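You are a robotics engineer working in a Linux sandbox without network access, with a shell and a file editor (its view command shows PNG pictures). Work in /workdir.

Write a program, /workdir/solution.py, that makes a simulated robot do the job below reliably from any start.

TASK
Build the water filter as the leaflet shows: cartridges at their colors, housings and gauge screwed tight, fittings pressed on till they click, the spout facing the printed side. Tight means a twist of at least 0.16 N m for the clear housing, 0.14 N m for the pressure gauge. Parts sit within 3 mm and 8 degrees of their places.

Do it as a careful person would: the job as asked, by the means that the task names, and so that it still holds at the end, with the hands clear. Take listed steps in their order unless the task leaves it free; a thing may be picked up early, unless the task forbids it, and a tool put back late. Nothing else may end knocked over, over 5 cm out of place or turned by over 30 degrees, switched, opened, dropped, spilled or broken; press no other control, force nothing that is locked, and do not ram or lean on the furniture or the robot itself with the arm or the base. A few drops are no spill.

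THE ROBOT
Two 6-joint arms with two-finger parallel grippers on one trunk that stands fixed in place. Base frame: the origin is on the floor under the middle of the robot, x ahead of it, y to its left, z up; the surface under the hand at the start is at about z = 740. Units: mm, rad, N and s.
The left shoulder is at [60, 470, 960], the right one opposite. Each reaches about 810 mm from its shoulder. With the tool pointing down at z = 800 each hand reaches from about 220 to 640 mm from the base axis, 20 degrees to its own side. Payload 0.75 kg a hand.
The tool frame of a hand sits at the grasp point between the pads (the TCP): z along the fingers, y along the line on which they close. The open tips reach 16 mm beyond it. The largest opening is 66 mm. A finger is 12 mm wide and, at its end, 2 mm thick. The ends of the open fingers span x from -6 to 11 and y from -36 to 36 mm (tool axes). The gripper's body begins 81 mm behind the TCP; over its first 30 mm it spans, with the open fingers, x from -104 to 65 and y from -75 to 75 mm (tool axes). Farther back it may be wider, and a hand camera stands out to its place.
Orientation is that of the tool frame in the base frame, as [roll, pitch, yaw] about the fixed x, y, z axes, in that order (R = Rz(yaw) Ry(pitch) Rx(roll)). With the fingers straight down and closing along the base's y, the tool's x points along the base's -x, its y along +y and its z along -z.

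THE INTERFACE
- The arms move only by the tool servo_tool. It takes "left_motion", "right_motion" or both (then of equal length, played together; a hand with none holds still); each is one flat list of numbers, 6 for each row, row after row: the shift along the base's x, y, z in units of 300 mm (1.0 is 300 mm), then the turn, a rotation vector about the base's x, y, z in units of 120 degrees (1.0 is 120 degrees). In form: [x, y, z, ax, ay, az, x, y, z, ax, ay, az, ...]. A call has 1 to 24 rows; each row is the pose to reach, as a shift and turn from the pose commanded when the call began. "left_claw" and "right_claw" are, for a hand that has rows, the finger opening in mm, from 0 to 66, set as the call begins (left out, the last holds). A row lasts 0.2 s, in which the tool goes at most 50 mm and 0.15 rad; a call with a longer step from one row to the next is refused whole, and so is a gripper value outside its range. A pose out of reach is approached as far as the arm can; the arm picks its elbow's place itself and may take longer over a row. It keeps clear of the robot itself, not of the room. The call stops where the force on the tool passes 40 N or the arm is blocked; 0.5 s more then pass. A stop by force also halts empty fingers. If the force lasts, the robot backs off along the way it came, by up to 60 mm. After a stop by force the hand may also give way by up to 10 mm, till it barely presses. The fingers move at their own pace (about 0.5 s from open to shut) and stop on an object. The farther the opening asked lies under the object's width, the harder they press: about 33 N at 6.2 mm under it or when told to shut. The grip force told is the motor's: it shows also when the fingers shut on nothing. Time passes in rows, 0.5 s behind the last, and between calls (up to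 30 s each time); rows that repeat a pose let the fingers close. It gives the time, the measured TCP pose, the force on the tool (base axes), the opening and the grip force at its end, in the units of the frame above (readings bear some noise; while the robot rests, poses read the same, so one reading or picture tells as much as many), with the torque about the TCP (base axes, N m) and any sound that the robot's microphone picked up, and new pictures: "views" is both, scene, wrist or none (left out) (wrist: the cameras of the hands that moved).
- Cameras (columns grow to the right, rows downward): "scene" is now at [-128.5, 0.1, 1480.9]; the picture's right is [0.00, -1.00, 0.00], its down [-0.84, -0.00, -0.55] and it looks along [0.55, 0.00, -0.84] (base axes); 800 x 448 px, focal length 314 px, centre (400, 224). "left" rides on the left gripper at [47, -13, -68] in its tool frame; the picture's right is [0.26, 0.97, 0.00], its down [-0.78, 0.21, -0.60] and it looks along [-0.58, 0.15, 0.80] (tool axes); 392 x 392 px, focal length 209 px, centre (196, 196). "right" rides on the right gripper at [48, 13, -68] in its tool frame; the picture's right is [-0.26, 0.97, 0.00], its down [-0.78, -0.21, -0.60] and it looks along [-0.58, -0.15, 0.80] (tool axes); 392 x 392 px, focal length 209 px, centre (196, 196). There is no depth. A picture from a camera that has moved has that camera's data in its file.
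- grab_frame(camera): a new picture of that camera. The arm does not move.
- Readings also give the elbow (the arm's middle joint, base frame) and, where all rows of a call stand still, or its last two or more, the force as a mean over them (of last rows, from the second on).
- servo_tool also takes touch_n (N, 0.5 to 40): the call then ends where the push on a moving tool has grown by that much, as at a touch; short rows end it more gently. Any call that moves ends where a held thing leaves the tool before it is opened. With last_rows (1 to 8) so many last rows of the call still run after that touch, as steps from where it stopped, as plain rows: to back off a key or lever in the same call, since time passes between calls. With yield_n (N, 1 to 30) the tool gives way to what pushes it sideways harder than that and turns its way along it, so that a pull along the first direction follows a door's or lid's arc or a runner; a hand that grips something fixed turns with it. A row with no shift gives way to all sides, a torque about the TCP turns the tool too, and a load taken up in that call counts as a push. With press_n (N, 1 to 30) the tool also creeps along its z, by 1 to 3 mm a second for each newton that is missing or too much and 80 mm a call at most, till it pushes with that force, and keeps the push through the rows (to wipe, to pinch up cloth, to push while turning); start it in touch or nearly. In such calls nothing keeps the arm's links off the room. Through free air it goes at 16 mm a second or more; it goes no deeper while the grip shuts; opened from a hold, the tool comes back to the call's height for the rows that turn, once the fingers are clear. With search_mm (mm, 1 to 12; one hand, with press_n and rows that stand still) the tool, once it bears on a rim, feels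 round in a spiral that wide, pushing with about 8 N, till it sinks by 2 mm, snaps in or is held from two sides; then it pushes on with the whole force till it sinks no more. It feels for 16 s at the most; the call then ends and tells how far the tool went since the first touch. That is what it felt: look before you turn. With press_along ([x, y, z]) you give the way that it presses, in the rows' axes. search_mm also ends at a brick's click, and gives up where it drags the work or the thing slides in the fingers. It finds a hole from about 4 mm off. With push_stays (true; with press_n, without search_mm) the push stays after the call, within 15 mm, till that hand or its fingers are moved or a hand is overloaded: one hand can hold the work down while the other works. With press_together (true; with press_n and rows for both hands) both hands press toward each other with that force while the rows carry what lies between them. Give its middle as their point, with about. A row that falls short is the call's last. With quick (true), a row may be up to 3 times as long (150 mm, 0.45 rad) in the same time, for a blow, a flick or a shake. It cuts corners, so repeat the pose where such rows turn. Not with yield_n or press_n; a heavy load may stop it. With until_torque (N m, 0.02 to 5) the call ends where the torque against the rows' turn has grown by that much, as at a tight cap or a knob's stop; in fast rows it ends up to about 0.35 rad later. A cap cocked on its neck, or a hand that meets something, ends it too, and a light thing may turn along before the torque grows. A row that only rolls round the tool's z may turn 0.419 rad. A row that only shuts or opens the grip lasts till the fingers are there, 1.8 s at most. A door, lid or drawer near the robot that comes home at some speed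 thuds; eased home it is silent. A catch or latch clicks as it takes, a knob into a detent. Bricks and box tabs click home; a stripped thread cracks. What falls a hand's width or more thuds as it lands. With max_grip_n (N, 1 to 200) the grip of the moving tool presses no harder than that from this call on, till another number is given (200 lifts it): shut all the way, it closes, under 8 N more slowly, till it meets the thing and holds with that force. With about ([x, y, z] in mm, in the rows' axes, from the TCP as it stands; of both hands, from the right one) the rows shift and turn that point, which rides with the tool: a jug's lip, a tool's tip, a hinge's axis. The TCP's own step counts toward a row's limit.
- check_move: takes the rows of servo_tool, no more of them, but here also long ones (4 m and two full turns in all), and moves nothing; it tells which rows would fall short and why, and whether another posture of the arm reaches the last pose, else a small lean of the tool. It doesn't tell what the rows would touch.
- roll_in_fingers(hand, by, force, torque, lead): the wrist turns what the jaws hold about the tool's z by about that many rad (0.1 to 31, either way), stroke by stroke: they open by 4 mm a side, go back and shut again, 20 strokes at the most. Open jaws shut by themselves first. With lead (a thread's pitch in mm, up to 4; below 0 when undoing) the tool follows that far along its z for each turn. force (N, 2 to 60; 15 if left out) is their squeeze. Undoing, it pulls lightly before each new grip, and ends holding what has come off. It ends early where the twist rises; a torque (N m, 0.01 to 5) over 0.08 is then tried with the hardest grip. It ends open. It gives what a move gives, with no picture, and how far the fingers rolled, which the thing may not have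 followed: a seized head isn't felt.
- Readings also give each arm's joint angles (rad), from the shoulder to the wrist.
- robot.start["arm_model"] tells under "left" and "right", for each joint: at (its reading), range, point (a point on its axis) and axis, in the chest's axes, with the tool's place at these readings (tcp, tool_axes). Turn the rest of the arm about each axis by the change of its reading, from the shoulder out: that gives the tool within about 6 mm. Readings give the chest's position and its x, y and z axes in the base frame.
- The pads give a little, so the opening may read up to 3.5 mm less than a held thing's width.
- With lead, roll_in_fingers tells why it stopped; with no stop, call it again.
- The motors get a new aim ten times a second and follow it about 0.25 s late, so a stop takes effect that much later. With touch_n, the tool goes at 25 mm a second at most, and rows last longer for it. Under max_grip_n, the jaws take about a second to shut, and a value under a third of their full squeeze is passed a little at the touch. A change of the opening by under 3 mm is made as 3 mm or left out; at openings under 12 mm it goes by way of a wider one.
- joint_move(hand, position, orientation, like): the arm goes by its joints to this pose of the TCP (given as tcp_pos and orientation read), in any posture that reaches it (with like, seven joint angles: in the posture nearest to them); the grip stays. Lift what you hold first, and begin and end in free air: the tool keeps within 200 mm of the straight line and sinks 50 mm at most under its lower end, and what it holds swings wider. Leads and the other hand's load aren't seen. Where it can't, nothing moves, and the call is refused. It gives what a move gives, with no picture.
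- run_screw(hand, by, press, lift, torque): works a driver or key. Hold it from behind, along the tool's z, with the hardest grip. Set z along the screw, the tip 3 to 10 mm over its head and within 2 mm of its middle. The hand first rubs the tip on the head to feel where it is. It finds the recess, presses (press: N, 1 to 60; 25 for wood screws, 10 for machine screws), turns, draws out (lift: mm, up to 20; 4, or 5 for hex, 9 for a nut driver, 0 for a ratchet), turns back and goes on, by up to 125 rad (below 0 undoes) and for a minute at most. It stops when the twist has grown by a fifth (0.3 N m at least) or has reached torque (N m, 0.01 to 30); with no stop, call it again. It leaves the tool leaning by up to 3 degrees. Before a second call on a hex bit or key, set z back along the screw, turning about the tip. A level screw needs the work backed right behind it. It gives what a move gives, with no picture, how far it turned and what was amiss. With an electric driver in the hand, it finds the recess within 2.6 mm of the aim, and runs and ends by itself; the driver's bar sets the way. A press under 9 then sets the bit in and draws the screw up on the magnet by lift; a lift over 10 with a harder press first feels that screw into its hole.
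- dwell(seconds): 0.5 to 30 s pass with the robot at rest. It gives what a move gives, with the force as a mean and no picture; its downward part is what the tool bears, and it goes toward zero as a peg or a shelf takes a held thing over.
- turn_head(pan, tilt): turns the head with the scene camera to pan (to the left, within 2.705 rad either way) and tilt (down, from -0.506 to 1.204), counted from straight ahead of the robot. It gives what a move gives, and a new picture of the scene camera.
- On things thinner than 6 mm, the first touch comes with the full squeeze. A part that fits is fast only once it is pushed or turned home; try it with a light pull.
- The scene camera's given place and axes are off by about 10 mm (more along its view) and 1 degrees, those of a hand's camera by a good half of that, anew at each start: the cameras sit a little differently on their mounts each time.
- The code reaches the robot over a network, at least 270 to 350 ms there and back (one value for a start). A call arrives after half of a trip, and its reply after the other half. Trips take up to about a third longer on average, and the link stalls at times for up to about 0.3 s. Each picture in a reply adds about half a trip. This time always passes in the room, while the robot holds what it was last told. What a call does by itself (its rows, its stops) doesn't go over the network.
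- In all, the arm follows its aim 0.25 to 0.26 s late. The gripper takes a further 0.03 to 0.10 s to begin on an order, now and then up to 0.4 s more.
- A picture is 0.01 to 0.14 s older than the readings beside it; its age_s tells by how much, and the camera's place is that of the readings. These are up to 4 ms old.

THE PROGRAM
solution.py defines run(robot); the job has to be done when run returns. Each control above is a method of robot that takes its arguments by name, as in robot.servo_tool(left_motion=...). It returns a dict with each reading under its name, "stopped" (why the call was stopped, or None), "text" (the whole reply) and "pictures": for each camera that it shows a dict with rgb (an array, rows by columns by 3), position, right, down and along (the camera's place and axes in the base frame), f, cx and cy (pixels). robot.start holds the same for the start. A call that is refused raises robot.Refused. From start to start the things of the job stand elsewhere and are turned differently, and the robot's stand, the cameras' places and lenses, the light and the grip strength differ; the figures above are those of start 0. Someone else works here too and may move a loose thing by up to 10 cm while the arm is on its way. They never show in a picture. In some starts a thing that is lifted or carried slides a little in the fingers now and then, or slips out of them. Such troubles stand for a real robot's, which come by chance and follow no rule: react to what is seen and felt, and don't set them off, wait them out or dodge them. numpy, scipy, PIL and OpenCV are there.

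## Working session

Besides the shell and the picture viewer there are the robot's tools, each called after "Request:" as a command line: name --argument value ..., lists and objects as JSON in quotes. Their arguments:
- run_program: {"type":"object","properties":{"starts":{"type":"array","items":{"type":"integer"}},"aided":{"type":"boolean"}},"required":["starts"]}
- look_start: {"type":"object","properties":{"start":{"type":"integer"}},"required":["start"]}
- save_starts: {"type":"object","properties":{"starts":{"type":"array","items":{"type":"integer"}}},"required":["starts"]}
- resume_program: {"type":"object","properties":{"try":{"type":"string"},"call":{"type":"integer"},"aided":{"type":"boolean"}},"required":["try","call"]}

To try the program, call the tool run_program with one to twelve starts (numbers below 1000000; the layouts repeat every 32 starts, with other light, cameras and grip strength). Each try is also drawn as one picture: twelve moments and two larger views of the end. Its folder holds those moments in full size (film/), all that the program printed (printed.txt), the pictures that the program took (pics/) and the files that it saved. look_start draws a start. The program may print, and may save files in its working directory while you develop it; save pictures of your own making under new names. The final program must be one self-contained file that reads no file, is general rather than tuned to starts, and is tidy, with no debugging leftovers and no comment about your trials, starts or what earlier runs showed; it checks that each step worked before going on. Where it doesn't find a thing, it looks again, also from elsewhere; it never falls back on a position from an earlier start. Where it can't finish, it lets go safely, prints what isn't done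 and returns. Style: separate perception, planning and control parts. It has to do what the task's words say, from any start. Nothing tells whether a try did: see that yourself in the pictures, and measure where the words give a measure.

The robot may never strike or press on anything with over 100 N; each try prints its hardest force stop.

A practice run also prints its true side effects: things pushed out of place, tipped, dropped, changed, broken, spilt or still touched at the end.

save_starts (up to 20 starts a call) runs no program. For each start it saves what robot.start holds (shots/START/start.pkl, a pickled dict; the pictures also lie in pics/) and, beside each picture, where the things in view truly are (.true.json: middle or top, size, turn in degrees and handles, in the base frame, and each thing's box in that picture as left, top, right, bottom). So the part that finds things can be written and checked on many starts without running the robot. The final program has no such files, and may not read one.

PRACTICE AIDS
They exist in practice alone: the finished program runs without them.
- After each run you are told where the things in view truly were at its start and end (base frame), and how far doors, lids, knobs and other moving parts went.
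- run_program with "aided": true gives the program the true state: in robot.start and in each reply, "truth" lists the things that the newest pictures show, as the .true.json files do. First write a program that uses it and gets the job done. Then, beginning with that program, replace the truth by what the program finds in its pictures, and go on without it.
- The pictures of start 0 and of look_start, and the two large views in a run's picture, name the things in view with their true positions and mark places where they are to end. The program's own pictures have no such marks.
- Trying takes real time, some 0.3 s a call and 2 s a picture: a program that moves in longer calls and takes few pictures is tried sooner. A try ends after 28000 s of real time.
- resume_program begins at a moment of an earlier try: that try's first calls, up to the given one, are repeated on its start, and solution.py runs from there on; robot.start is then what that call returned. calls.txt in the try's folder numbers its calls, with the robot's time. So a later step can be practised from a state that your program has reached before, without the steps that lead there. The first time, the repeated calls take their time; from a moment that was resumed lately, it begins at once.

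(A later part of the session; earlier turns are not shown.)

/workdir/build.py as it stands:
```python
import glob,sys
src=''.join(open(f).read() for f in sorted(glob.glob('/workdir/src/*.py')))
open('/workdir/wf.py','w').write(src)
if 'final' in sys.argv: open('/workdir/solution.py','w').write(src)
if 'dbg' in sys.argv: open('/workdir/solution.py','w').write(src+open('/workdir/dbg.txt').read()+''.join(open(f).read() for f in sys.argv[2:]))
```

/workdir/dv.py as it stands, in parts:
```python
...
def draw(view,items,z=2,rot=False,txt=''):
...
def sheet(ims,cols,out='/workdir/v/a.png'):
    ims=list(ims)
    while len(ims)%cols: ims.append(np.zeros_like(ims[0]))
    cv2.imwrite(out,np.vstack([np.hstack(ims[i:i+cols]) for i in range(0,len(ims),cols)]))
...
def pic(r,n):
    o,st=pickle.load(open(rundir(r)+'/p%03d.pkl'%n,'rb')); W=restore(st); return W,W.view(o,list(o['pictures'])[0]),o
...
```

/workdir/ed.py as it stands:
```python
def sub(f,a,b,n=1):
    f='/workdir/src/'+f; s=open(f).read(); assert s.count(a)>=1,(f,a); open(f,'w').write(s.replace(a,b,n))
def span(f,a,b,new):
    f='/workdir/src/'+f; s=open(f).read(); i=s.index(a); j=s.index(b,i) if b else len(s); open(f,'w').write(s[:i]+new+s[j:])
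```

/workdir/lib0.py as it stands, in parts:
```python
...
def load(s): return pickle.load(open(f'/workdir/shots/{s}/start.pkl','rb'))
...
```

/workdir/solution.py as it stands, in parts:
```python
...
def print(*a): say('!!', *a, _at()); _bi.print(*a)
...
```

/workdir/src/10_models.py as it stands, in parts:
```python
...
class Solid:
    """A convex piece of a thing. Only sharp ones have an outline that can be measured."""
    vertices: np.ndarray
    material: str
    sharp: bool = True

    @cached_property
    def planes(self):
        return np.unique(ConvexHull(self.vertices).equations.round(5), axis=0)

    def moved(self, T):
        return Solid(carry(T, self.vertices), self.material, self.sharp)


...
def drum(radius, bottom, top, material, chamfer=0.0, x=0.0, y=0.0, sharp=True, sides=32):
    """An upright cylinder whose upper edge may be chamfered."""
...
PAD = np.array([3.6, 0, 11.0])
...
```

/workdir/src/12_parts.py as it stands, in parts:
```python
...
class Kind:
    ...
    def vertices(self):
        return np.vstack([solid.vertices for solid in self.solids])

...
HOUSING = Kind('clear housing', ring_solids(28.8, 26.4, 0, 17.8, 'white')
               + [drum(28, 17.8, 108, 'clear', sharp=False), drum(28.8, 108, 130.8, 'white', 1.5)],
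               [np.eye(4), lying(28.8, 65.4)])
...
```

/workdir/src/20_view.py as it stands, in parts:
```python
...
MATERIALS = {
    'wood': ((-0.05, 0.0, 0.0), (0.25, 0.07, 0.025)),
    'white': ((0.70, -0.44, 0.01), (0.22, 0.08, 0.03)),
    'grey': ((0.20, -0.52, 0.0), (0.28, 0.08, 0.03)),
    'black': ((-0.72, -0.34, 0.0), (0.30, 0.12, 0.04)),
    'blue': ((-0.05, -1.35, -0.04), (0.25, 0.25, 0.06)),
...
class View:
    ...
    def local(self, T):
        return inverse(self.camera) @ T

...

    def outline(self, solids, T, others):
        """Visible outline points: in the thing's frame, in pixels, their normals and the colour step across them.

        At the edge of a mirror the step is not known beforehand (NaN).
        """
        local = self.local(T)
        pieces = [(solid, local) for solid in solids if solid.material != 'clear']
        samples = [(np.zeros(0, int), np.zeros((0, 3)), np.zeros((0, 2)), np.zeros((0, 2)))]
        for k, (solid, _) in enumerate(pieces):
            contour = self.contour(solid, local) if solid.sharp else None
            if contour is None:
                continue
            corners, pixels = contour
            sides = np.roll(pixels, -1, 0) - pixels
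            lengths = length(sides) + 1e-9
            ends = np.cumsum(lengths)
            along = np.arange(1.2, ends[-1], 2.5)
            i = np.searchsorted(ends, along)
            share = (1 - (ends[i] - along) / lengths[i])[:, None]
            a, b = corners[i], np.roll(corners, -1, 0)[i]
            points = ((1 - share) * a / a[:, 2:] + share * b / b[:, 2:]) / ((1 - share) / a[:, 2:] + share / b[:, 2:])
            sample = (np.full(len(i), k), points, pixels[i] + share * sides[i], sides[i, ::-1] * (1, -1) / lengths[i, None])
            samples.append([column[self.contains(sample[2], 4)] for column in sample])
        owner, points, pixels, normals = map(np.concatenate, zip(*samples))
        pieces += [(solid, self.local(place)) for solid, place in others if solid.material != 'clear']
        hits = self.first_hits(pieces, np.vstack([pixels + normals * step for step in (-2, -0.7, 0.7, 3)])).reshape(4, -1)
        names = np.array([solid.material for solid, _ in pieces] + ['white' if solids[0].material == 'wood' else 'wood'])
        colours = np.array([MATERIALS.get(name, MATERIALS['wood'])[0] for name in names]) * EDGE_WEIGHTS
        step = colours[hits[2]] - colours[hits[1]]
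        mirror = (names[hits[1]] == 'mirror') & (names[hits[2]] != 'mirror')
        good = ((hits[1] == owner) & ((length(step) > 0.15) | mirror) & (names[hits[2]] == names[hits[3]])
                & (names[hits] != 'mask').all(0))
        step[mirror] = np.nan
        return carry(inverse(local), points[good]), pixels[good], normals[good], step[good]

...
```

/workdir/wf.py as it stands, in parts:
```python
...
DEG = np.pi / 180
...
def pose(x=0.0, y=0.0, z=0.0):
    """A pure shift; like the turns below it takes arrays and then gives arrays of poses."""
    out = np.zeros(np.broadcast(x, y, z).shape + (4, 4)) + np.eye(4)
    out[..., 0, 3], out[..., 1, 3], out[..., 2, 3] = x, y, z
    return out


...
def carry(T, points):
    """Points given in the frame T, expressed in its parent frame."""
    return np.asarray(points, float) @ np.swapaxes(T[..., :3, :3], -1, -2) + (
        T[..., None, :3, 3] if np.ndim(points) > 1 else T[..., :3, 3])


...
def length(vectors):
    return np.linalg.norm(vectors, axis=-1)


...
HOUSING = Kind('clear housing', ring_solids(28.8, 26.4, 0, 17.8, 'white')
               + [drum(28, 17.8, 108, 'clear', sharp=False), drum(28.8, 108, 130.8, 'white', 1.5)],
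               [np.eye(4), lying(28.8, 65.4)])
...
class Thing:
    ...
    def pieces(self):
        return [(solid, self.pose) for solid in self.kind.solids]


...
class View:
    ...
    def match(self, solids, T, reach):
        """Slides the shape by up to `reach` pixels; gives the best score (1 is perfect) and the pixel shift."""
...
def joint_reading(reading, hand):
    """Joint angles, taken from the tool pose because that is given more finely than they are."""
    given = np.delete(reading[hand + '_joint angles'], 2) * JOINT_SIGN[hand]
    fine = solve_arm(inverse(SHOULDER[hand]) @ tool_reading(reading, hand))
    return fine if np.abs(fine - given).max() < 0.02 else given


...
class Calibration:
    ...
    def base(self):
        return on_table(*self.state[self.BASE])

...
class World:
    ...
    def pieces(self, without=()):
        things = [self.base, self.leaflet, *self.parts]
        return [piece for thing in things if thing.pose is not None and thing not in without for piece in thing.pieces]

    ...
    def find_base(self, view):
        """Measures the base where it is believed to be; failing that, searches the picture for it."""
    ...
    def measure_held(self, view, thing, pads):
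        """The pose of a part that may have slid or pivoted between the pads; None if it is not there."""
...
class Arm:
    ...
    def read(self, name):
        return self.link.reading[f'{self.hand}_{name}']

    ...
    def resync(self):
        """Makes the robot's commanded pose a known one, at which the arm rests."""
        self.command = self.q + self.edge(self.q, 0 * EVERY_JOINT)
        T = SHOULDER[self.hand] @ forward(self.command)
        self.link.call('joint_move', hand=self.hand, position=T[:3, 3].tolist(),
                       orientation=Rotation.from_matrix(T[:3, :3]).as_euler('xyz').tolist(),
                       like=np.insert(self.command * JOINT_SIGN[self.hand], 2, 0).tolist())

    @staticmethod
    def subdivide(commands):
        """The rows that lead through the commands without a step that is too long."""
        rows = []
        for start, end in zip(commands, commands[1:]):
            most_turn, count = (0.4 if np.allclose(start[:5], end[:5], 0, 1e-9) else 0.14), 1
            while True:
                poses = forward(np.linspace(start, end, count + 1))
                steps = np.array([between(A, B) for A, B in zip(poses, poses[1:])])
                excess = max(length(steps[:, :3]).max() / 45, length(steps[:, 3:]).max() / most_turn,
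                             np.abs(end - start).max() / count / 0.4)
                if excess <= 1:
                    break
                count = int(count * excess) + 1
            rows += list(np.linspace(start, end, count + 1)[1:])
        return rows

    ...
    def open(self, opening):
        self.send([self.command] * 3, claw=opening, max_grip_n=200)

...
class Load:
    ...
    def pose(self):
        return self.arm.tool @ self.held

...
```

View /workdir/v/a.png

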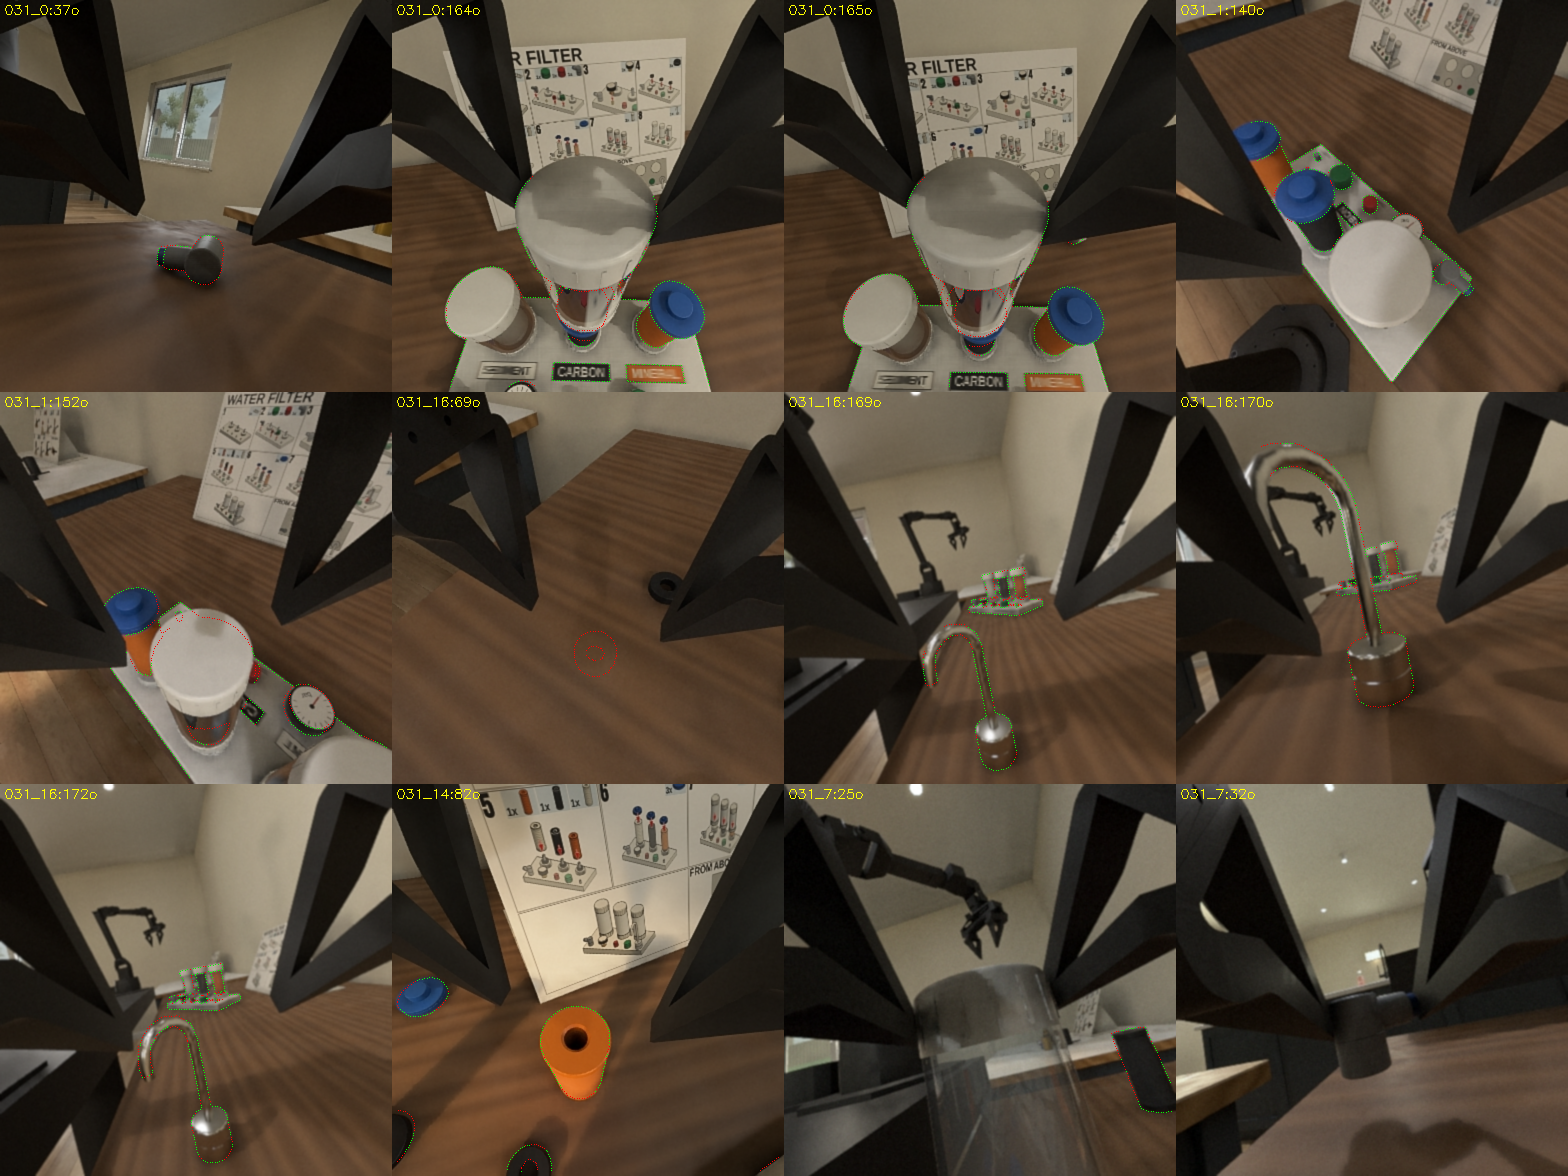

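```bash
cd /workdir; grep -h -A14 "pick clear housing.*None" runs/031_start{0,1,16}/t.txt | grep "pick\|held\|enter\|glide\|measure\|gripped" | cut -c1-140; cat > t27.py <<'E'
from dv import *
ims=[]
for r,n in (('031_start0',164),('031_start0',173),('031_start1',149),('031_start16',131)):
    W,v,o=pic(r,n)
    hs=[t for t in W.parts if t.kind is HOUSING and t.pose is not None]; t=max(hs,key=lambda t:t.pose[2,3])
    for k in (0,1):
        im=draw(v,[(t.kind.solids,t.pose,W.pieces([t])+v.screens)]*k,3,rot=True)
        ims.append(im[420:1140,380:780])
sheet(ims[0::2]+ims[1::2],4)
E
python3 t27.py
```

```text
  pick clear housing left cost 0.1 grasp 12 w 57.6 lean 0>0 to [488.2 287.3] rest None [892 p141 1954s]
    glide left -2.8 [-0.  -1.4  2.8 -0.4 -0.1 -0.1] F -0.9 [899 p142 1962s]
    gripped w 54.8 err [-0.1  0.2 -0.7 -0.1 -0.1  0.2] q [-64.  50.  47.   3.  85.  -3.] [901 p142 1964s]
    held p143 clear housing share 0.67 n82 [-1.8  0.2 -0.8 -0.   0.7  0.5] est-true [-1.4  0.2 -1.2] tilt 1/1
    enter left -3.3 [ 2.  -0.7  7.3 -0.7 -1.4 -0.1] F -2.2 q [-24.  24.  67.   3.  92.   7.] [914 p143 1998s]
    glide left 0.1 [ 0.6 -0.5 -0.1  0.4  0.8  0.1] F -9.3 [939 p143 2136s]
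    held p144 clear housing share 0.96 n74 [ 6.1 -0.1 -0.  -0.1 -2.7 -0.1] est-true [ 2.1 -0.5 -0.5] tilt 1/4
    measure p145 clear housing share 1.00 n70 [ 0.   0.  -1.4 -0.1  0.  -0. ] est-true [-0.  -0.3 -1.5] tilt 0/0
  pick clear housing left cost 0.0 grasp 12 w 57.6 lean 0>0 to [465.6 202.3] rest None [1089 p157 2810s]
    glide left 0.5 [ 0.7 -0.  -0.5  0.1 -0.2 -0. ] F 0.7 [1093 p158 2815s]
    gripped w 54.8 err [ 0.3 -0.1 -0.3  0.1 -0.2 -0.2] q [ -6.  -6. 136.   3.  52.  -5.] [1094 p158 2817s]
    held p159 clear housing share 0.63 n70 [-12.4  -0.9   0.   -0.5   5.8  -0.5] est-true [-5.2  2.  -0.1] tilt 1/5
    held p160 clear housing share 0.57 n96 [12.5  1.2  0.2  0.5 -5.9 -0. ] est-true [-0.5 -0.4 -1. ] tilt 6/6
    held p161 clear housing share 0.70 n74 [-7.9 -1.   0.6 -0.5  3.7 -0.2] est-true [-3.5  1.8 -0.4] tilt 1/3
    enter left 2.6 [-0.9  1.   1.4 -0.1 -0.1  0. ] F 7.8 q [-35.  25.  63.   4.  90.  -4.] [1124 p161 2898s]
    held p162 clear housing FAIL 
    enter left 2.2 [-2.9  1.6  1.8 -0.4 -0.1 -0.1] F 7.7 q [-35.  26.  62.   4.  91.  -4.] [1147 p162 2956s]
  pick clear housing left cost 0.7 grasp 12 w 57.6 lean 0>0 to [465.7 202.1] rest None [1219 p168 3139s]
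    glide left 0.4 [-0.1 -0.  -0.4  0.2  0.   0.3] F 0.8 [1225 p169 3147s]
    gripped w 55.4 err [-0.1 -0.2 -0.3  0.2  0.   0.3] q [ -6.  -6. 136.   3.  52.  55.] [1226 p169 3149s]
    held p170 clear housing share 0.73 n83 [-9.6 -0.5 -0.2 -0.4  4.3 -0.7] est-true [-4.2  2.3 -0.8] tilt 1/3
    enter left 2.8 [-1.   2.2  1.2  0.  -0.1  0.2] F 6.5 q [-35.  25.  65.   3.  88.  -4.] [1240 p170 3193s]
    held p171 clear housing share 0.60 n85 [-5.2 -0.2  0.1 -0.1  2.7  0.1] est-true [-4.9  2.6 -1. ] tilt 2/3
    enter left 3.2 [-2.8  0.6  0.8 -0.3  0.   0.1] F 6.5 q [-35.  23.  68.   4.  85.  -5.] [1258 p171 3247s]
    held p172 clear housing share 0.66 n95 [-5.  -1.4  0.2 -0.7  2.4  0.6] est-true [-4.7  2.1 -0.4] tilt 3/3
    enter left 3.0 [-1.   0.8  1.  -0.2 -0.3 -0.1] F 6.1 q [-35.  21.  71.   5.  81.  -4.] [1270 p172 3291s]
    held p173 clear housing share 0.58 n93 [-5.4 -0.6  0.3 -0.2  2.5  0.1] est-true [-5.1  1.5  0.1] tilt 2/3
  pick clear housing left cost 0.9 grasp 12 w 57.6 lean 0>0 to [465.6 202.1] rest None [1318 p177 3416s]
    glide left -0.6 [ 0.3  0.2  0.6  0.2 -0.  -0.2] F -0.2 [1325 p178 3424s]
    gripped w 54.8 err [ 0.3  0.1  0.9  0.1 -0.1 -0. ] q [ -6.  -5. 136.   3.  51.  40.] [1326 p178 3426s]
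    held p179 clear housing share 0.69 n125 [-0.8 -0.  -0.4 -0.1  0.1 -0.3] est-true [-0.5 -0.6 -0.5] tilt 1/1
    enter left 2.4 [ 0.4 -1.3  1.6 -0.3 -0.5 -0.1] F 6.3 q [-34.  28.  59.   3.  95.  41.] [1342 p179 3479s]
    held p180 clear housing share 0.69 n116 [ 1.7  0.5 -0.1  0.2 -0.8  0. ] est-true [-0.  -0.9 -0.5] tilt 1/0
    enter left -2.8 [ 2.3 -1.4  6.8 -0.7 -1.1 -0. ] F -2.5 q [-35.  30.  58.   3.  97.  41.] [1352 p180 3501s]
    glide left -0.9 [-0.1  0.2  0.9 -1.6 -2.4 -0.2] F 4.6 [1373 p180 3575s]
    held p181 clear housing share 0.78 n114 [ 4.1 -0.  -0.4 -0.1 -1.9  0.3] est-true [ 0.4 -2.3 -1.1] tilt 3/2
    measure p182 clear housing share 1.00 n74 [ 0.   0.  -1.3  0.2  0.2 -0. ] est-true [-0.3 -0.4 -1.4] tilt 0/0
  pick clear housing left cost 0.2 grasp 12 w 57.6 lean 0>0 to [442.8 117.2] rest None [1489 p190 4232s]
    glide left -0.6 [ 0.3  1.1  0.6  0.  -0.1  0.4] F 0.5 [1493 p191 4237s]
    gripped w 55.4 err [-0.7 -0.7  0.1 -0.2  0.1 -0.4] q [ -6.  -5. 136.   3.  52.  -5.] [1496 p191 4241s]
    held p192 clear housing share 0.57 n52 [-8.4 -0.5  0.2 -0.3  4.3 -0.7] est-true [-4.1 -0.2 -1.1] tilt 0/4
    enter left 3.1 [-2.8  1.9  0.9 -0.1  0.2  0.3] F 8.0 q [-44.  35.  47.   6.  97. -43.] [1514 p192 4310s]
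    held p193 clear housing share 0.56 n53 [-1.5  1.  -0.4  0.4  0.6 -1. ] est-true [-3.4  0.4 -0.8] tilt 2/1
    enter left 1.7 [-1.4 -1.4  2.3 -0.5 -0.4 -0.3] F 6.2 q [-44.  35.  48.   6.  96. -45.] [1540 p193 4382s]
    glide left 103.2 [  -4.9   -0.5 -103.2   -0.2    0.1   -0.3] F 9.4 [1541 p193 4389s]
    held p194 clear housing FAIL 
    held p195 clear housing FAIL 
  pick clear housing right cost 0.0 grasp 12 w 57.6 lean 0>0 to [ 343.  -106.4] rest None [889 p128 1873s]
    glide left 0.3 [ 0.5 -0.  -0.3 -0.1 -0.   0.1] F 0.1 [893 p129 1878s]
    gripped w 55.2 err [ 0.7  0.1  0.   0.  -0.  -0.1] q [-11.  -1. 130.  -2.  49.  -6.] [894 p129 1880s]
    held p130 clear housing share 0.82 n125 [ 3.7 -0.7 -1.5 -0.2 -1.4 -0.4] est-true [ 1.2  1.6 -1.7] tilt 1/3
    enter left 1.6 [-0.5 -0.8  2.4  0.4 -0.1  0.1] F 7.1 q [53. 22. 69. -1. 89. -1.] [917 p130 1948s]
    glide left 103.5 [  -1.1    0.1 -103.5    0.2    0.     0.1] F 11.6 [918 p130 1954s]
    held p131 clear housing share 0.91 n118 [ 2.7 -0.5 -0.2 -0.2 -1.3 -0.4] est-true [ 1.9  2.5 -1.3] tilt 1/1
    held p132 clear housing share 0.89 n118 [-0.2 -0.5  0.  -0.2  0.1 -0.5] est-true [ 2.1  2.1 -1.3] tilt 1/1
    enter left 1.2 [-1.9 -1.5  2.8  0.3 -0.  -0.2] F 6.3 q [52. 23. 67. -1. 91. -2.] [938 p132 2018s]
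    glide left 103.2 [  -2.3   -0.5 -103.2    0.3   -0.    -0.1] F 8.6 [939 p132 2026s]
  pick clear housing right cost 0.3 grasp 13 w 57.6 lean 10>10 to [346.8 -18.6] rest None [1146 p148 2930s]
    glide left -0.1 [ 1.3 -0.4  0.1 -0.1 -0.4 -0.2] F -0.3 [1150 p149 2935s]
    gripped w 55.5 err [-1.4  0.  -0.3 -0.2  0.3 -0.1] q [-13.  -6. 137.   2.  37. -11.] [1152 p149 2938s]
    held p150 clear housing share 0.69 n149 [ 1.6 -0.4 -0.5 -0.2 -0.   0.1] est-true [ 0.1 -0.3  0. ] tilt 0/0
    enter left 0.2 [ 0.3 -0.3  3.8  0.5 -0.3  0.1] F 3.7 q [58. 30. 57. -1. 82.  5.] [1183 p150 3018s]
    glide left 3.4 [ 0.3 -0.4 -3.4 -0.2  0.2  0.1] F 8.6 [1211 p150 3189s]
    held p151 clear housing share 0.92 n140 [ 7.2 -0.2  0.3 -0.1 -3.5  0.2] est-true [ 1.  -1.6 -0.9] tilt 3/4
    measure p152 clear housing share 0.79 n72 [ 0.2 -0.1  3.6  1.2  2.2  0. ] est-true [-0.3 -3.1 -0.5] tilt 0/3
  pick clear housing left cost 0.0 grasp 12 w 57.6 lean 0>0 to [350.  69.] rest None [1372 p164 3873s]
    glide left 0.2 [ 0.4  0.2 -0.2 -0.2 -0.1 -0.1] F 0.3 [1378 p165 3880s]
    gripped w 55.5 err [ 0.4 -0.1  0.2 -0.2 -0.1 -0.1] q [-29.  10. 116.   1.  53.   2.] [1379 p165 3882s]
    held p166 clear housing share 0.75 n130 [ 0.7  0.  -0.4 -0.  -0.3 -0.3] est-true [-0.2 -0.9 -0.2] tilt 0/0
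    enter left -0.1 [ 0.2 -0.   4.1 -0.3 -0.2 -0. ] F -0.9 q [-55.  31.  55.   1.  93.   7.] [1401 p166 3916s]
    glide left -2.5 [ 1.3 -1.8  2.5 -1.9 -1.5 -0.3] F 4.7 [1422 p166 3995s]
    held p167 clear housing share 0.97 n112 [ 7.1  0.3  0.3  0.1 -4.1 -0.1] est-true [ 0.3 -2.6 -1.1] tilt 0/2
    measure p168 clear housing share 1.00 n45 [-0.   0.  -1.6 -0.1 -0.3  0. ] est-true [-0.4 -0.2 -1.7] tilt 0/0
  pick clear housing left cost 0.0 grasp 12 w 57.6 lean 0>0 to [371.1 274.1] rest None [855 p129 1734s]
    glide left -0.7 [-0.  -0.5  0.7 -0.2 -0.   0.1] F -0.4 [859 p130 1739s]
    gripped w 55.0 err [-0.  -0.7  0.8 -0.3 -0.1  0.1] q [-61.  39.  67.  -1.  75.   0.] [860 p130 1741s]
    held p131 clear housing share 0.80 n111 [-1.  -0.6 -0.7 -0.4  0.5  0.3] est-true [-0.8 -0.2 -0.5] tilt 1/2
    enter left -1.7 [-0.1  0.9  5.7 -0.4 -0.6 -0.1] F -1.4 q [-32.   4.  96.  -0.  82.   6.] [873 p131 1764s]
    glide left 0.6 [ 0.8 -0.5 -0.6 -0.5 -0.6 -0.1] F 0.4 [895 p131 1796s]
    held p132 clear housing share 0.96 n104 [ 4.1  0.1 -0.2  0.  -2.   0.3] est-true [ 0.6 -0.3 -0.2] tilt 0/1
    measure p133 clear housing share 1.00 n67 [ 0.   0.  -0.8  0.1  0.2  0. ] est-true [-0.4 -0.4 -0.9] tilt 0/0
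  pick clear housing left cost 0.0 grasp 12 w 57.6 lean 0>0 to [424.6 204.3] rest None [1018 p141 2417s]
    glide left -2.3 [-0.4 -1.2  2.3 -0.1 -0.2 -0.1] F -1.6 [1023 p142 2423s]
    gripped w 54.8 err [ 0.5  1.9 -2.3  0.1  0.1 -0. ] q [-61.  39.  66.  -1.  75.  -1.] [1026 p142 2426s]
    held p143 clear housing share 0.68 n97 [-1.9 -0.1 -0.5 -0.1  0.8 -0.2] est-true [-1.   0.7 -0.4] tilt 0/1
    enter left -0.5 [-0.8 -0.5  4.5 -0.5 -0.4  0. ] F -2.2 q [-36.  20.  72.  -1.  89.   2.] [1038 p143 2449s]
    glide left -1.9 [ 1.2 -0.6  1.9 -0.4 -0.6 -0.2] F -2.0 [1061 p143 2494s]
    held p144 clear housing share 0.91 n112 [ 4.9  0.6  0.   0.3 -2.4  0.3] est-true [ 1.7 -0.9 -0.6] tilt 0/2
    measure p145 clear housing share 0.96 n71 [ 0.   0.  -1.  -0.1  0.2 -0. ] est-true [ 0.4 -0.  -1.1] tilt 0/0
  pick clear housing left cost 0.3 grasp 13 w 57.6 lean 10>10 to [478.3 134.7] rest None [1205 p157 3132s]
    glide left -0.3 [-0.2 -0.4  0.3  0.1 -0.   0.2] F -0.2 [1211 p158 3139s]
    gripped w 55.0 err [ 0.  -0.4  0.5  0.1 -0.   0.4] q [  3.  -6. 138.  -2.  39.   4.] [1212 p158 3141s]
    held p159 clear housing share 0.72 n135 [ 0.1 -0.2  0.8 -0.1 -0.1  0.1] est-true [ 0.6 -0.2 -0.3] tilt 1/0
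    enter left -0.7 [-0.1 -0.2  4.7 -0.6 -0.4  0.1] F -3.4 q [-39.  32.  54.  -0.  86.  -1.] [1229 p159 3170s]
    glide left -0.6 [ 0.2 -0.6  0.6  0.   0.5  0.1] F -10.6 [1253 p159 3226s]
    held p160 clear housing share 0.88 n92 [ 1.9 -0.9 -0.2 -0.4 -0.9  1. ] est-true [-0.1  0.2 -0.4] tilt 1/1
    measure p161 clear housing share 0.88 n93 [ 0.1  0.1 -0.7 -0.   0.4  0. ] est-true [ 0.3  0.1 -0.8] tilt 0/0
```

View /workdir/v/a.png

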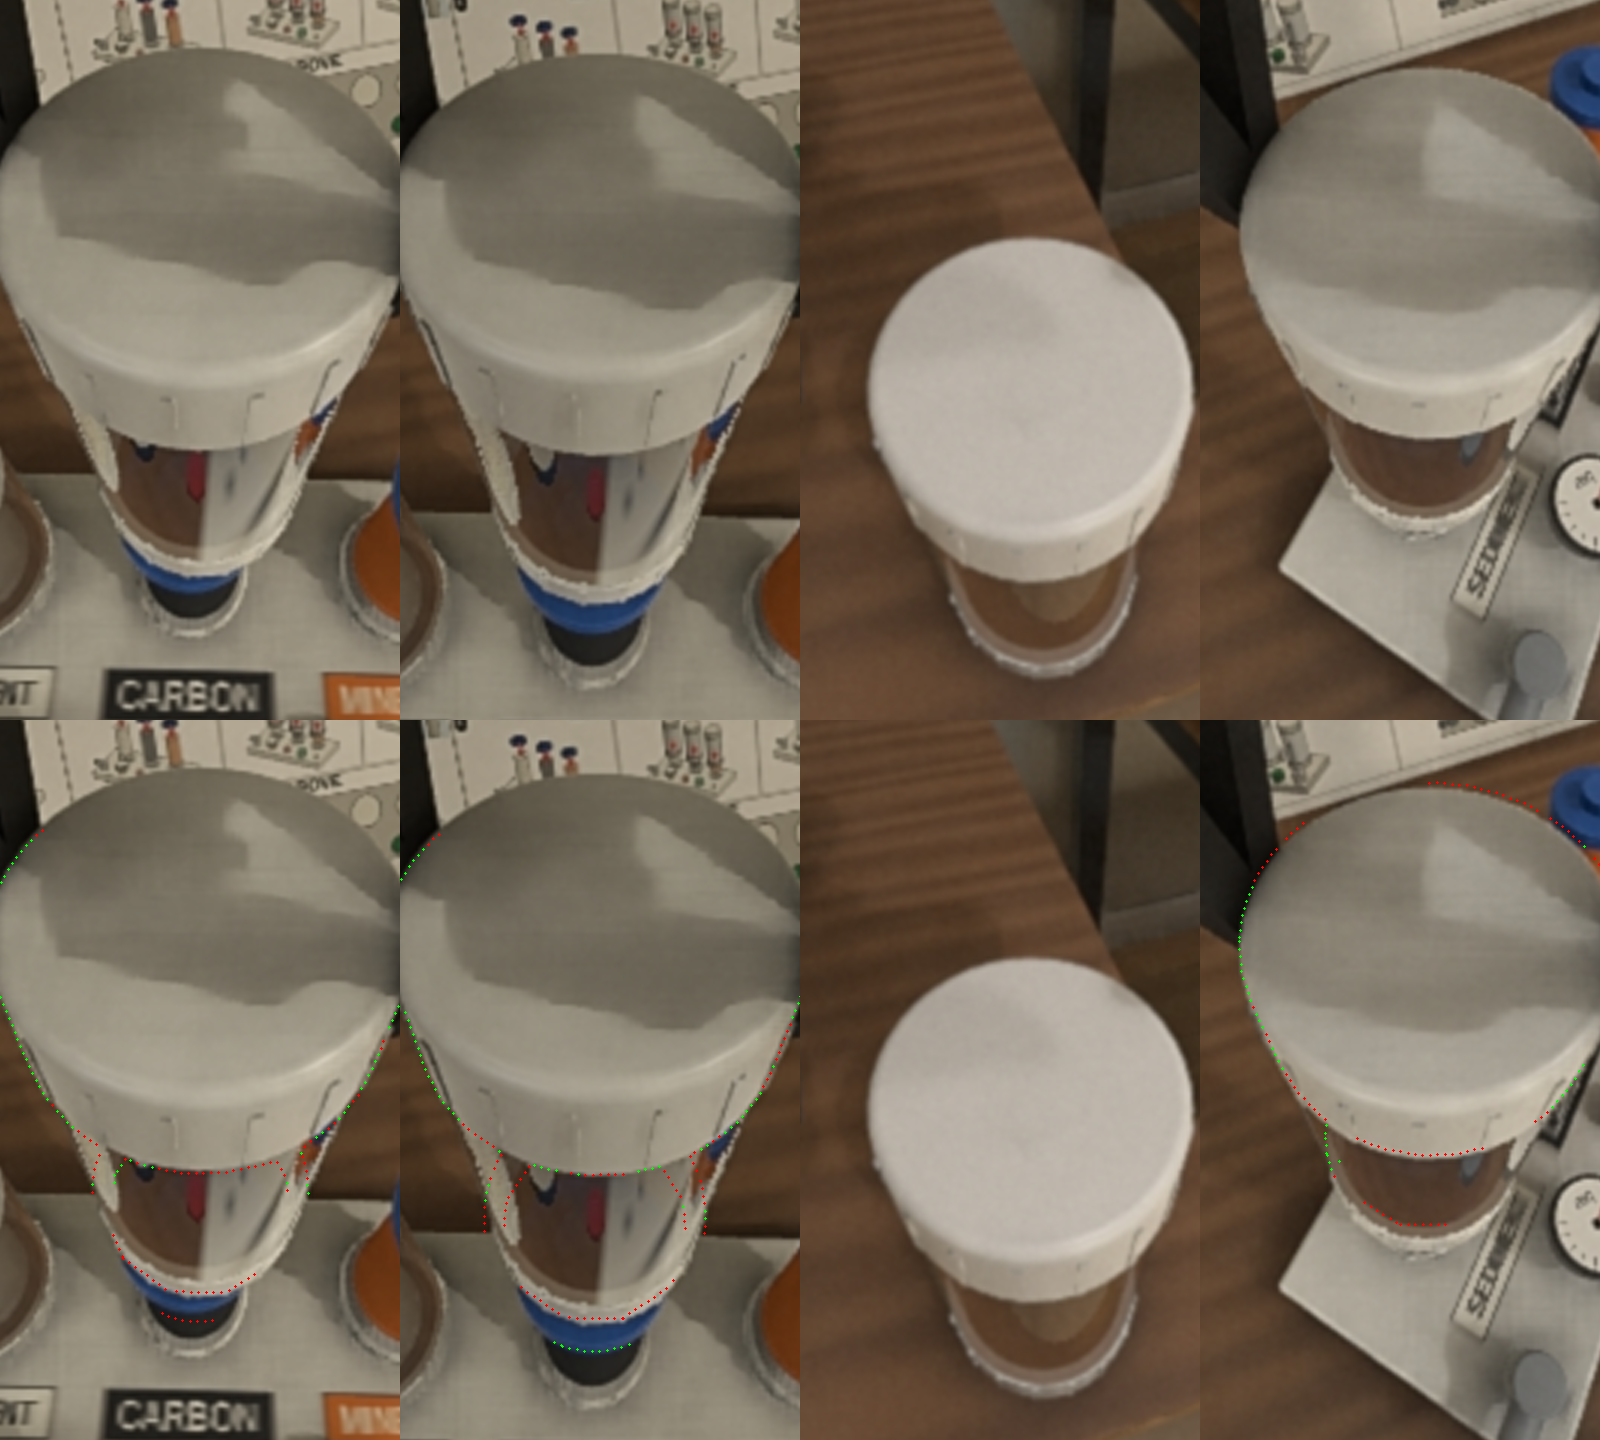

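```bash
cd /workdir; cat > hs.py <<'E'
import re,glob,sys,numpy as np
for f in sorted(glob.glob('/workdir/runs/%s_start*/t.txt'%sys.argv[1])):
    L=open(f).read().split('\n'); n=0; first=False
    for l in L:
        if l.startswith('  pick'): n+=1; first=True; pk=l
        if l.startswith('    held') and first:
            first=False
            m=re.findall(r'\[([^\]]*)\]',l)
            if not m: print(f[14:26],l.strip(),pk[pk.index('lean'):][:12]); continue
            d=np.array(m[0].split(),float)
            if np.abs(d[:3]).max()>3.5 or np.abs(d[3:]).max()>5: print(f[14:26],l.strip()[:130],pk[pk.index('lean'):][:12])
    print(f,n,'picks')
E
python3 hs.py 031
```

```text
031_start0/t held p159 clear housing share 0.63 n70 [-12.4  -0.9   0.   -0.5   5.8  -0.5] est-true [-5.2  2.  -0.1] tilt 1/5 lean 0>0 to 
031_start0/t held p170 clear housing share 0.73 n83 [-9.6 -0.5 -0.2 -0.4  4.3 -0.7] est-true [-4.2  2.3 -0.8] tilt 1/3 lean 0>0 to 
031_start0/t held p192 clear housing share 0.57 n52 [-8.4 -0.5  0.2 -0.3  4.3 -0.7] est-true [-4.1 -0.2 -1.1] tilt 0/4 lean 0>0 to 
/workdir/runs/031_start0/t.txt 31 picks
031_start1/t held p29 inlet elbow FAIL lean 30>60 t
031_start1/t held p126 clear housing FAIL lean 40>50 t
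031_start1/t held p130 clear housing share 0.82 n125 [ 3.7 -0.7 -1.5 -0.2 -1.4 -0.4] est-true [ 1.2  1.6 -1.7] tilt 1/3 lean 0>0 to 
031_start1/t held p146 clear housing FAIL lean 42>50 t
/workdir/runs/031_start1/t.txt 26 picks
031_start14/ held p32 inlet elbow share 0.70 n94 [ 0.  -0.4  4.7  2.2 -0.6 -0.1] est-true [-1.9 -7.2  2.1] tilt 2/2 lean 50>40 t
/workdir/runs/031_start14/t.txt 11 picks
/workdir/runs/031_start15/t.txt 7 picks
031_start16/ held p46 red port cap share 0.86 n51 [-1.1  0.1  0.8  0.4  5.4 -0.5] est-true [-0.4 -0.4  0.4] tilt 0/5 lean 30>30 t
031_start16/ held p109 blue cap share 0.93 n93 [ 0.6  0.1  0.4  0.2 -5.2  0.1] est-true [-1.  -0.2 -1. ] tilt 0/5 lean 0>0 to 
031_start16/ held p127 clear housing FAIL lean 40>50 t
/workdir/runs/031_start16/t.txt 26 picks
031_start2/t held p36 inlet elbow FAIL lean 30>60 t
031_start2/t held p46 red port cap share 0.89 n33 [ 0.4 -0.   1.   0.  -6.1 -0. ] est-true [ 0.1 -1.   0. ] tilt 0/6 lean 0>0 to 
/workdir/runs/031_start2/t.txt 7 picks
031_start3/t held p29 inlet elbow FAIL lean 30>60 t
031_start3/t held p42 red port cap share 0.92 n46 [ 0.2 -0.2 -0.  -0.1 -6.4  0.1] est-true [ 0.6 -0.5  0.3] tilt 0/6 lean 10>10 t
031_start3/t held p48 green flow knob share 0.92 n71 [ 2.5 -0.3 -1.  -0.1 -5.2 -0.1] est-true [-0.8 -1.3 -1.1] tilt 0/5 lean 20>20 t
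/workdir/runs/031_start3/t.txt 6 picks
031_start7/t held p25 clear housing FAIL lean 20>70 t
031_start7/t held p32 inlet elbow FAIL lean 30>60 t
031_start7/t held p36 inlet elbow share 0.94 n94 [-2.5 -0.1  0.3 -0.1  5.3  1.5] est-true [ 1.  -9.  -1.1] tilt 1/5 lean 10>10 t
/workdir/runs/031_start7/t.txt 4 picks
```

```bash
cd /workdir; python3 - <<'E'
from ed import *
sub('12_parts.py',"drum(28, 17.8, 108, 'clear', sharp=False)","drum(28, 17.8, 108, 'clear')")
sub('20_view.py',"""        pieces = [(solid, local) for solid in solids if solid.material != 'clear']
""","""        pieces = [(solid, local) for solid in solids if self.is_opaque(solid, local)]
""")
sub('20_view.py',"""        pieces += [(solid, self.local(place)) for solid, place in others if solid.material != 'clear']
""","""        pieces += [(solid, self.local(place)) for solid, place in others if self.is_opaque(solid, self.local(place))]
""")
sub('20_view.py',"""        colours = np.array([MATERIALS.get""","""        names = np.where(names == 'clear', 'mirror', names)
        colours = np.array([MATERIALS.get""")
sub('20_view.py',"""    def outline(self, solids, T, others):""","""    @staticmethod
    def is_opaque(solid, local_pose):
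        \"\"\"A clear tube mirrors when it is seen at a grazing angle.\"\"\"
        if solid.material != 'clear':
            return True
        sight, axis = carry(local_pose, solid.vertices.mean(0)), local_pose[:3, :3] @ solid.axis
        return abs(sight @ axis) > 0.8 * length(sight)

    def outline(self, solids, T, others):""")
E
sed -n 75,141p src/10_models.py; python3 -c "
import pickle
o,st=pickle.load(open('/workdir/runs/031_start0/p164.pkl','rb')); print([t for t in o['truth'] if 'hous' in t['name']])"
```

```text
        return np.unique(ConvexHull(self.vertices).equations.round(5), axis=0)

    def moved(self, T):
        return Solid(carry(T, self.vertices), self.material, self.sharp)


def box(xs, ys, zs, material, sharp=True):
    return Solid(np.array(list(product(xs, ys, zs)), float), material, sharp)


def drum(radius, bottom, top, material, chamfer=0.0, x=0.0, y=0.0, sharp=True, sides=32):
    """An upright cylinder whose upper edge may be chamfered."""
    rings = [(bottom, radius), (top - chamfer, radius)] + [(top, radius - chamfer)] * (chamfer > 0)
    angles = np.arange(sides) * 2 * np.pi / sides
    scale = 2 / (1 + np.cos(np.pi / sides))
    return Solid(np.array([(x + scale * r * np.cos(a), y + scale * r * np.sin(a), z) for z, r in rings for a in angles]),
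                 material, sharp)


def rod(radius, start, end, material):
    """A cylinder between two points (x, z) of the xz plane."""
    step = np.subtract(end, start)
    return drum(radius, 0, length(step), material, sides=16).moved(pose(start[0], 0, start[1]) @ rot_y(np.arctan2(*step)))


def surface_points(solids, gap):
    """Points all over the solids, about `gap` apart; corners come first."""
    points = [solid.vertices for solid in solids]
    for solid in solids:
        for corners in solid.vertices[ConvexHull(solid.vertices).simplices]:
            n = int(np.ptp(corners, axis=0).max() / gap * 1.5) + 1
            points.append(np.array([(i, j, n - i - j) for i in range(n + 1) for j in range(n + 1 - i)]) @ corners / n)
    points = np.vstack(points)
    return points[np.unique(np.round(points / gap), axis=0, return_index=True)[1]]


def finger_solids(opening):
    """The ends of both fingers in the tool frame, and masks for their upper parts."""
    tip = [(8.5, 0, 16.4), (-1.3, 0, 16.4), (8.5, 1.8, 16.4), (-1.3, 2, 16.4), (13, 2, -8), (-9.3, 2.2, -8),
           (13, 11, -8), (-9.3, 11, -8), (18.7, 4, -32), (-18.3, 4.6, -32), (18.7, 22, -32), (-18.3, 19, -32)]
    root = [(x, y, z) for xs, ys, z in (((-20, 22), (1, 22), -24), ((-32, 34), (1, 32), -44), ((-30, 32), (1, 34), -62))
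            for x in xs for y in ys]
    return [Solid((np.array(corners) + (0, opening / 2, 0)) * (1, side, 1), material, material != 'mask')
            for corners, material in ((tip, 'black'), (root, 'mask')) for side in (-1, 1)]


HAND_BODY = [box((-36, 30), (-78, 78), (-110, -70), 'mask'), box((-114, -36), (-24, 24), (-150, -92), 'mask'),
             drum(15, -27, 27, 'mask', sides=12).moved(pose(50, 0, -82) @ rot_x(np.pi / 2)),
             drum(38, -245, -110, 'mask', sides=8)]
TCP = np.zeros(3)
PAD = np.array([3.6, 0, 11.0])
FINGERTIP = np.array([3.6, 0, 16.4])

PLATE_TOP, BOSS_TOP, POST_TOP, PORT_TOP = 26.0, 40.0, 70.0, 39.0
POSTS = [(x, 28.0) for x in (-88.0, 0.0, 88.0)]
PORTS = [(x, -44.0) for x in (-124.0, -62.0, 0.0, 62.0, 124.0)]


def base_solids():
    plate = [(sx * (150 - inset), sy * (68 - inset), z) for sx in (-1, 1) for sy in (-1, 1)
             for z, inset in ((3, 1.5), (4.5, 0), (PLATE_TOP - 1.5, 0), (PLATE_TOP, 1.5))]
    return ([Solid(np.array(plate), 'white')]
            + [box((x - 34, x + 34), (-22, -6), (PLATE_TOP, PLATE_TOP + 0.1), colour)
               for x, colour in ((0, 'black'), (88, 'orange'))]
            + [drum(23, PLATE_TOP, BOSS_TOP, 'white', 0, *post) for post in POSTS]
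            + [drum(5.9, BOSS_TOP, POST_TOP, 'grey', 2, *post) for post in POSTS]
            + [drum(4.9, PLATE_TOP, PORT_TOP, 'brass' if k == 1 else 'grey', 1.5, *port) for k, port in enumerate(PORTS)])
[{'name': 'clear housing', 'centre': [599.0, -63.0, 768.0], 'size': [57.0, 57.0, 131.0], 'yaw': 103.0, 'tilt': 90, 'foot_top_z': [740.0, 797.0]}, {'name': 'clear housing', 'centre': [462.0, 199.0, 963.0], 'size': [57.0, 57.0, 131.0], 'yaw': -41.0, 'tilt': 2, 'foot_top_z': [897.0, 1030.0]}, {'name': 'clear housing', 'centre': [483.0, 288.0, 832.0], 'size': [57.0, 57.0, 131.0], 'yaw': -12.0, 'tilt': 0, 'foot_top_z': [766.0, 897.0]}]
```

```bash
cd /workdir; python3 - <<'E'
from ed import *
sub('10_models.py',"""    def moved(self, T):""","""    @cached_property
    def axis(self):
        \"\"\"The direction in which it is longest.\"\"\"
        return np.linalg.svd(self.vertices - self.vertices.mean(0), full_matrices=False)[2][0]

    def moved(self, T):""")
E
cat > t28.py <<'E'
# collect held cases: (run, pic, kind name, first?)
from dv import *
import re
C=[]
for f in sorted(glob.glob('runs/031_start*/t.txt')):
    L=open(f).read().split('\n'); first=False
    for a,l in zip(L,L[1:]):
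        if l.startswith('  pick'): first=True
        m=re.match(r'    held p(\d+) (.*?) (share|FAIL)',l)
        if m:
            if a.startswith('    base p'+m[1]) and first: C.append((f.split('/')[1],int(m[1]),m[2]))
            first=False
pickle.dump(C,open('held_cases.pkl','wb')); print(len(C))
E
python3 t28.py
cat > t29.py <<'E'
from dv import *
N={'blue cap':'blue centering cap','spout':'chrome spout'}
R={}
for r,n,name in pickle.load(open('held_cases.pkl','rb')):
    if len(sys.argv)>1 and not any(a in name for a in sys.argv[1:]): continue
    W,v,o=pic(r,n); h=list(o['pictures'])[0]; W.find_base(v)
    tool=W.calibration.tool(h,joint_reading(o,h)); 
    t=min([t for t in W.parts if t.kind.name==name and t.pose is not None and t.mount is None],key=lambda t:length(t.pose[:3,3]-tool[:3,3]))
    tb=[x for x in o['truth'] if x['name']=='filter base']; tt=[x for x in o['truth'] if x['name']==N.get(name,name)]
    if not tb or not tt: continue
    off=np.r_[W.base.pose[:2,3]-tb[0]['centre'][:2],0]; tt=min(tt,key=lambda x:length(x['centre']-t.pose[:3,3]))
    if length(tt['centre']-t.pose[:3,3])>100: continue
    f=W.measure_held(v,t,tool@pose(*PAD))
    def err(T):
        c=carry(T,(*{'inlet elbow':(8.6,0),'spout':(17.5,0)}.get(name,(0,0)),t.kind.height/2))-off-tt['centre']
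        return np.r_[length(c[:2]),abs(c[2]),abs(np.arccos(T[2,2].clip(-1,1))/DEG-tt['tilt'])]
    row=np.r_[err(t.pose),err(f.pose) if f else [np.nan]*3,f.share if f else 0, f.points if f else 0]
    R.setdefault(name.split()[-1] if 'cart' in name else name,[]).append(row)
    if len(sys.argv)>1: print(r,n,tt['tilt'],row)
for k,v in R.items(): v=np.array(v); print('%-16s'%k,len(v),'rms',np.sqrt(np.nanmean(v[:,:6]**2,0)),'max',np.nanmax(v[:,3:6],0),'share',v[:,6].min().round(2),v[:,6].mean().round(2))
E
python3 t29.py; python3 t29.py housing
```

```text
76
inlet elbow      10 rms [1.03 0.78 0.75 1.13 1.56 1.96] max [2.18 2.81 3.47] share 0.83 0.88
red port cap     7 rms [0.88 0.67 0.19 0.65 0.58 3.56] max [0.93 1.14 6.6 ] share 0.79 0.88
green flow knob  8 rms [1.02 0.56 0.2  0.91 0.61 2.37] max [1.57 1.12 5.99] share 0.81 0.86
pressure gauge   7 rms [0.74 0.91 0.32 0.76 0.87 1.22] max [1.05 1.22 2.03] share 0.88 0.96
rubber seal      13 rms [0.93 0.96 0.42 1.05 1.92 1.72] max [1.95 2.75 2.78] share 0.92 0.98
cartridge        9 rms [0.82 1.22 0.46 0.64 0.75 0.58] max [1.18 1.63 0.85] share 0.78 0.94
blue cap         9 rms [1.   0.97 0.38 1.06 0.91 2.88] max [1.81 1.64 5.3 ] share 0.88 0.9
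clear housing    11 rms [0.81 0.6  0.41 0.75 0.84 0.62] max [1.49 1.43 1.31] share 0.76 0.89
spout            2 rms [0.99 0.41 0.48 1.73 0.27 1.63] max [2.21 0.38 2.3 ] share 0.68 0.73
031_start0 143 1 [  0.75   0.53   0.85   0.76   1.24   0.67   0.93 151.  ]
031_start0 159 1 [  0.48   0.33   0.28   0.49   0.73   0.03   0.86 146.  ]
031_start0 170 1 [  0.19   0.06   0.16   0.54   0.99   0.2    0.89 152.  ]
031_start0 179 1 [  1.47   0.08   0.45   0.57   0.47   0.87   0.84 164.  ]
031_start0 192 0 [  0.49   1.18   0.12   1.49   1.43   1.31   0.76 106.  ]
031_start1 130 1 [  0.43   0.7    0.12   0.62   1.35   0.16   0.92 170.  ]
031_start1 150 0 [  1.55   0.45   0.22   0.14   0.01   0.3    0.89 234.  ]
031_start1 166 0 [  0.75   0.07   0.02   0.89   0.2    0.42   0.93 200.  ]
031_start16 131 1 [  0.55   0.36   0.02   0.46   0.51   0.21   0.95 167.  ]
031_start16 143 0 [  0.12   0.06   0.12   0.71   0.49   0.65   0.91 147.  ]
031_start16 159 1 [  0.73   1.13   0.85   0.79   0.3    0.66   0.91 171.  ]
clear housing    11 rms [0.81 0.6  0.41 0.75 0.84 0.62] max [1.49 1.43 1.31] share 0.76 0.89
```

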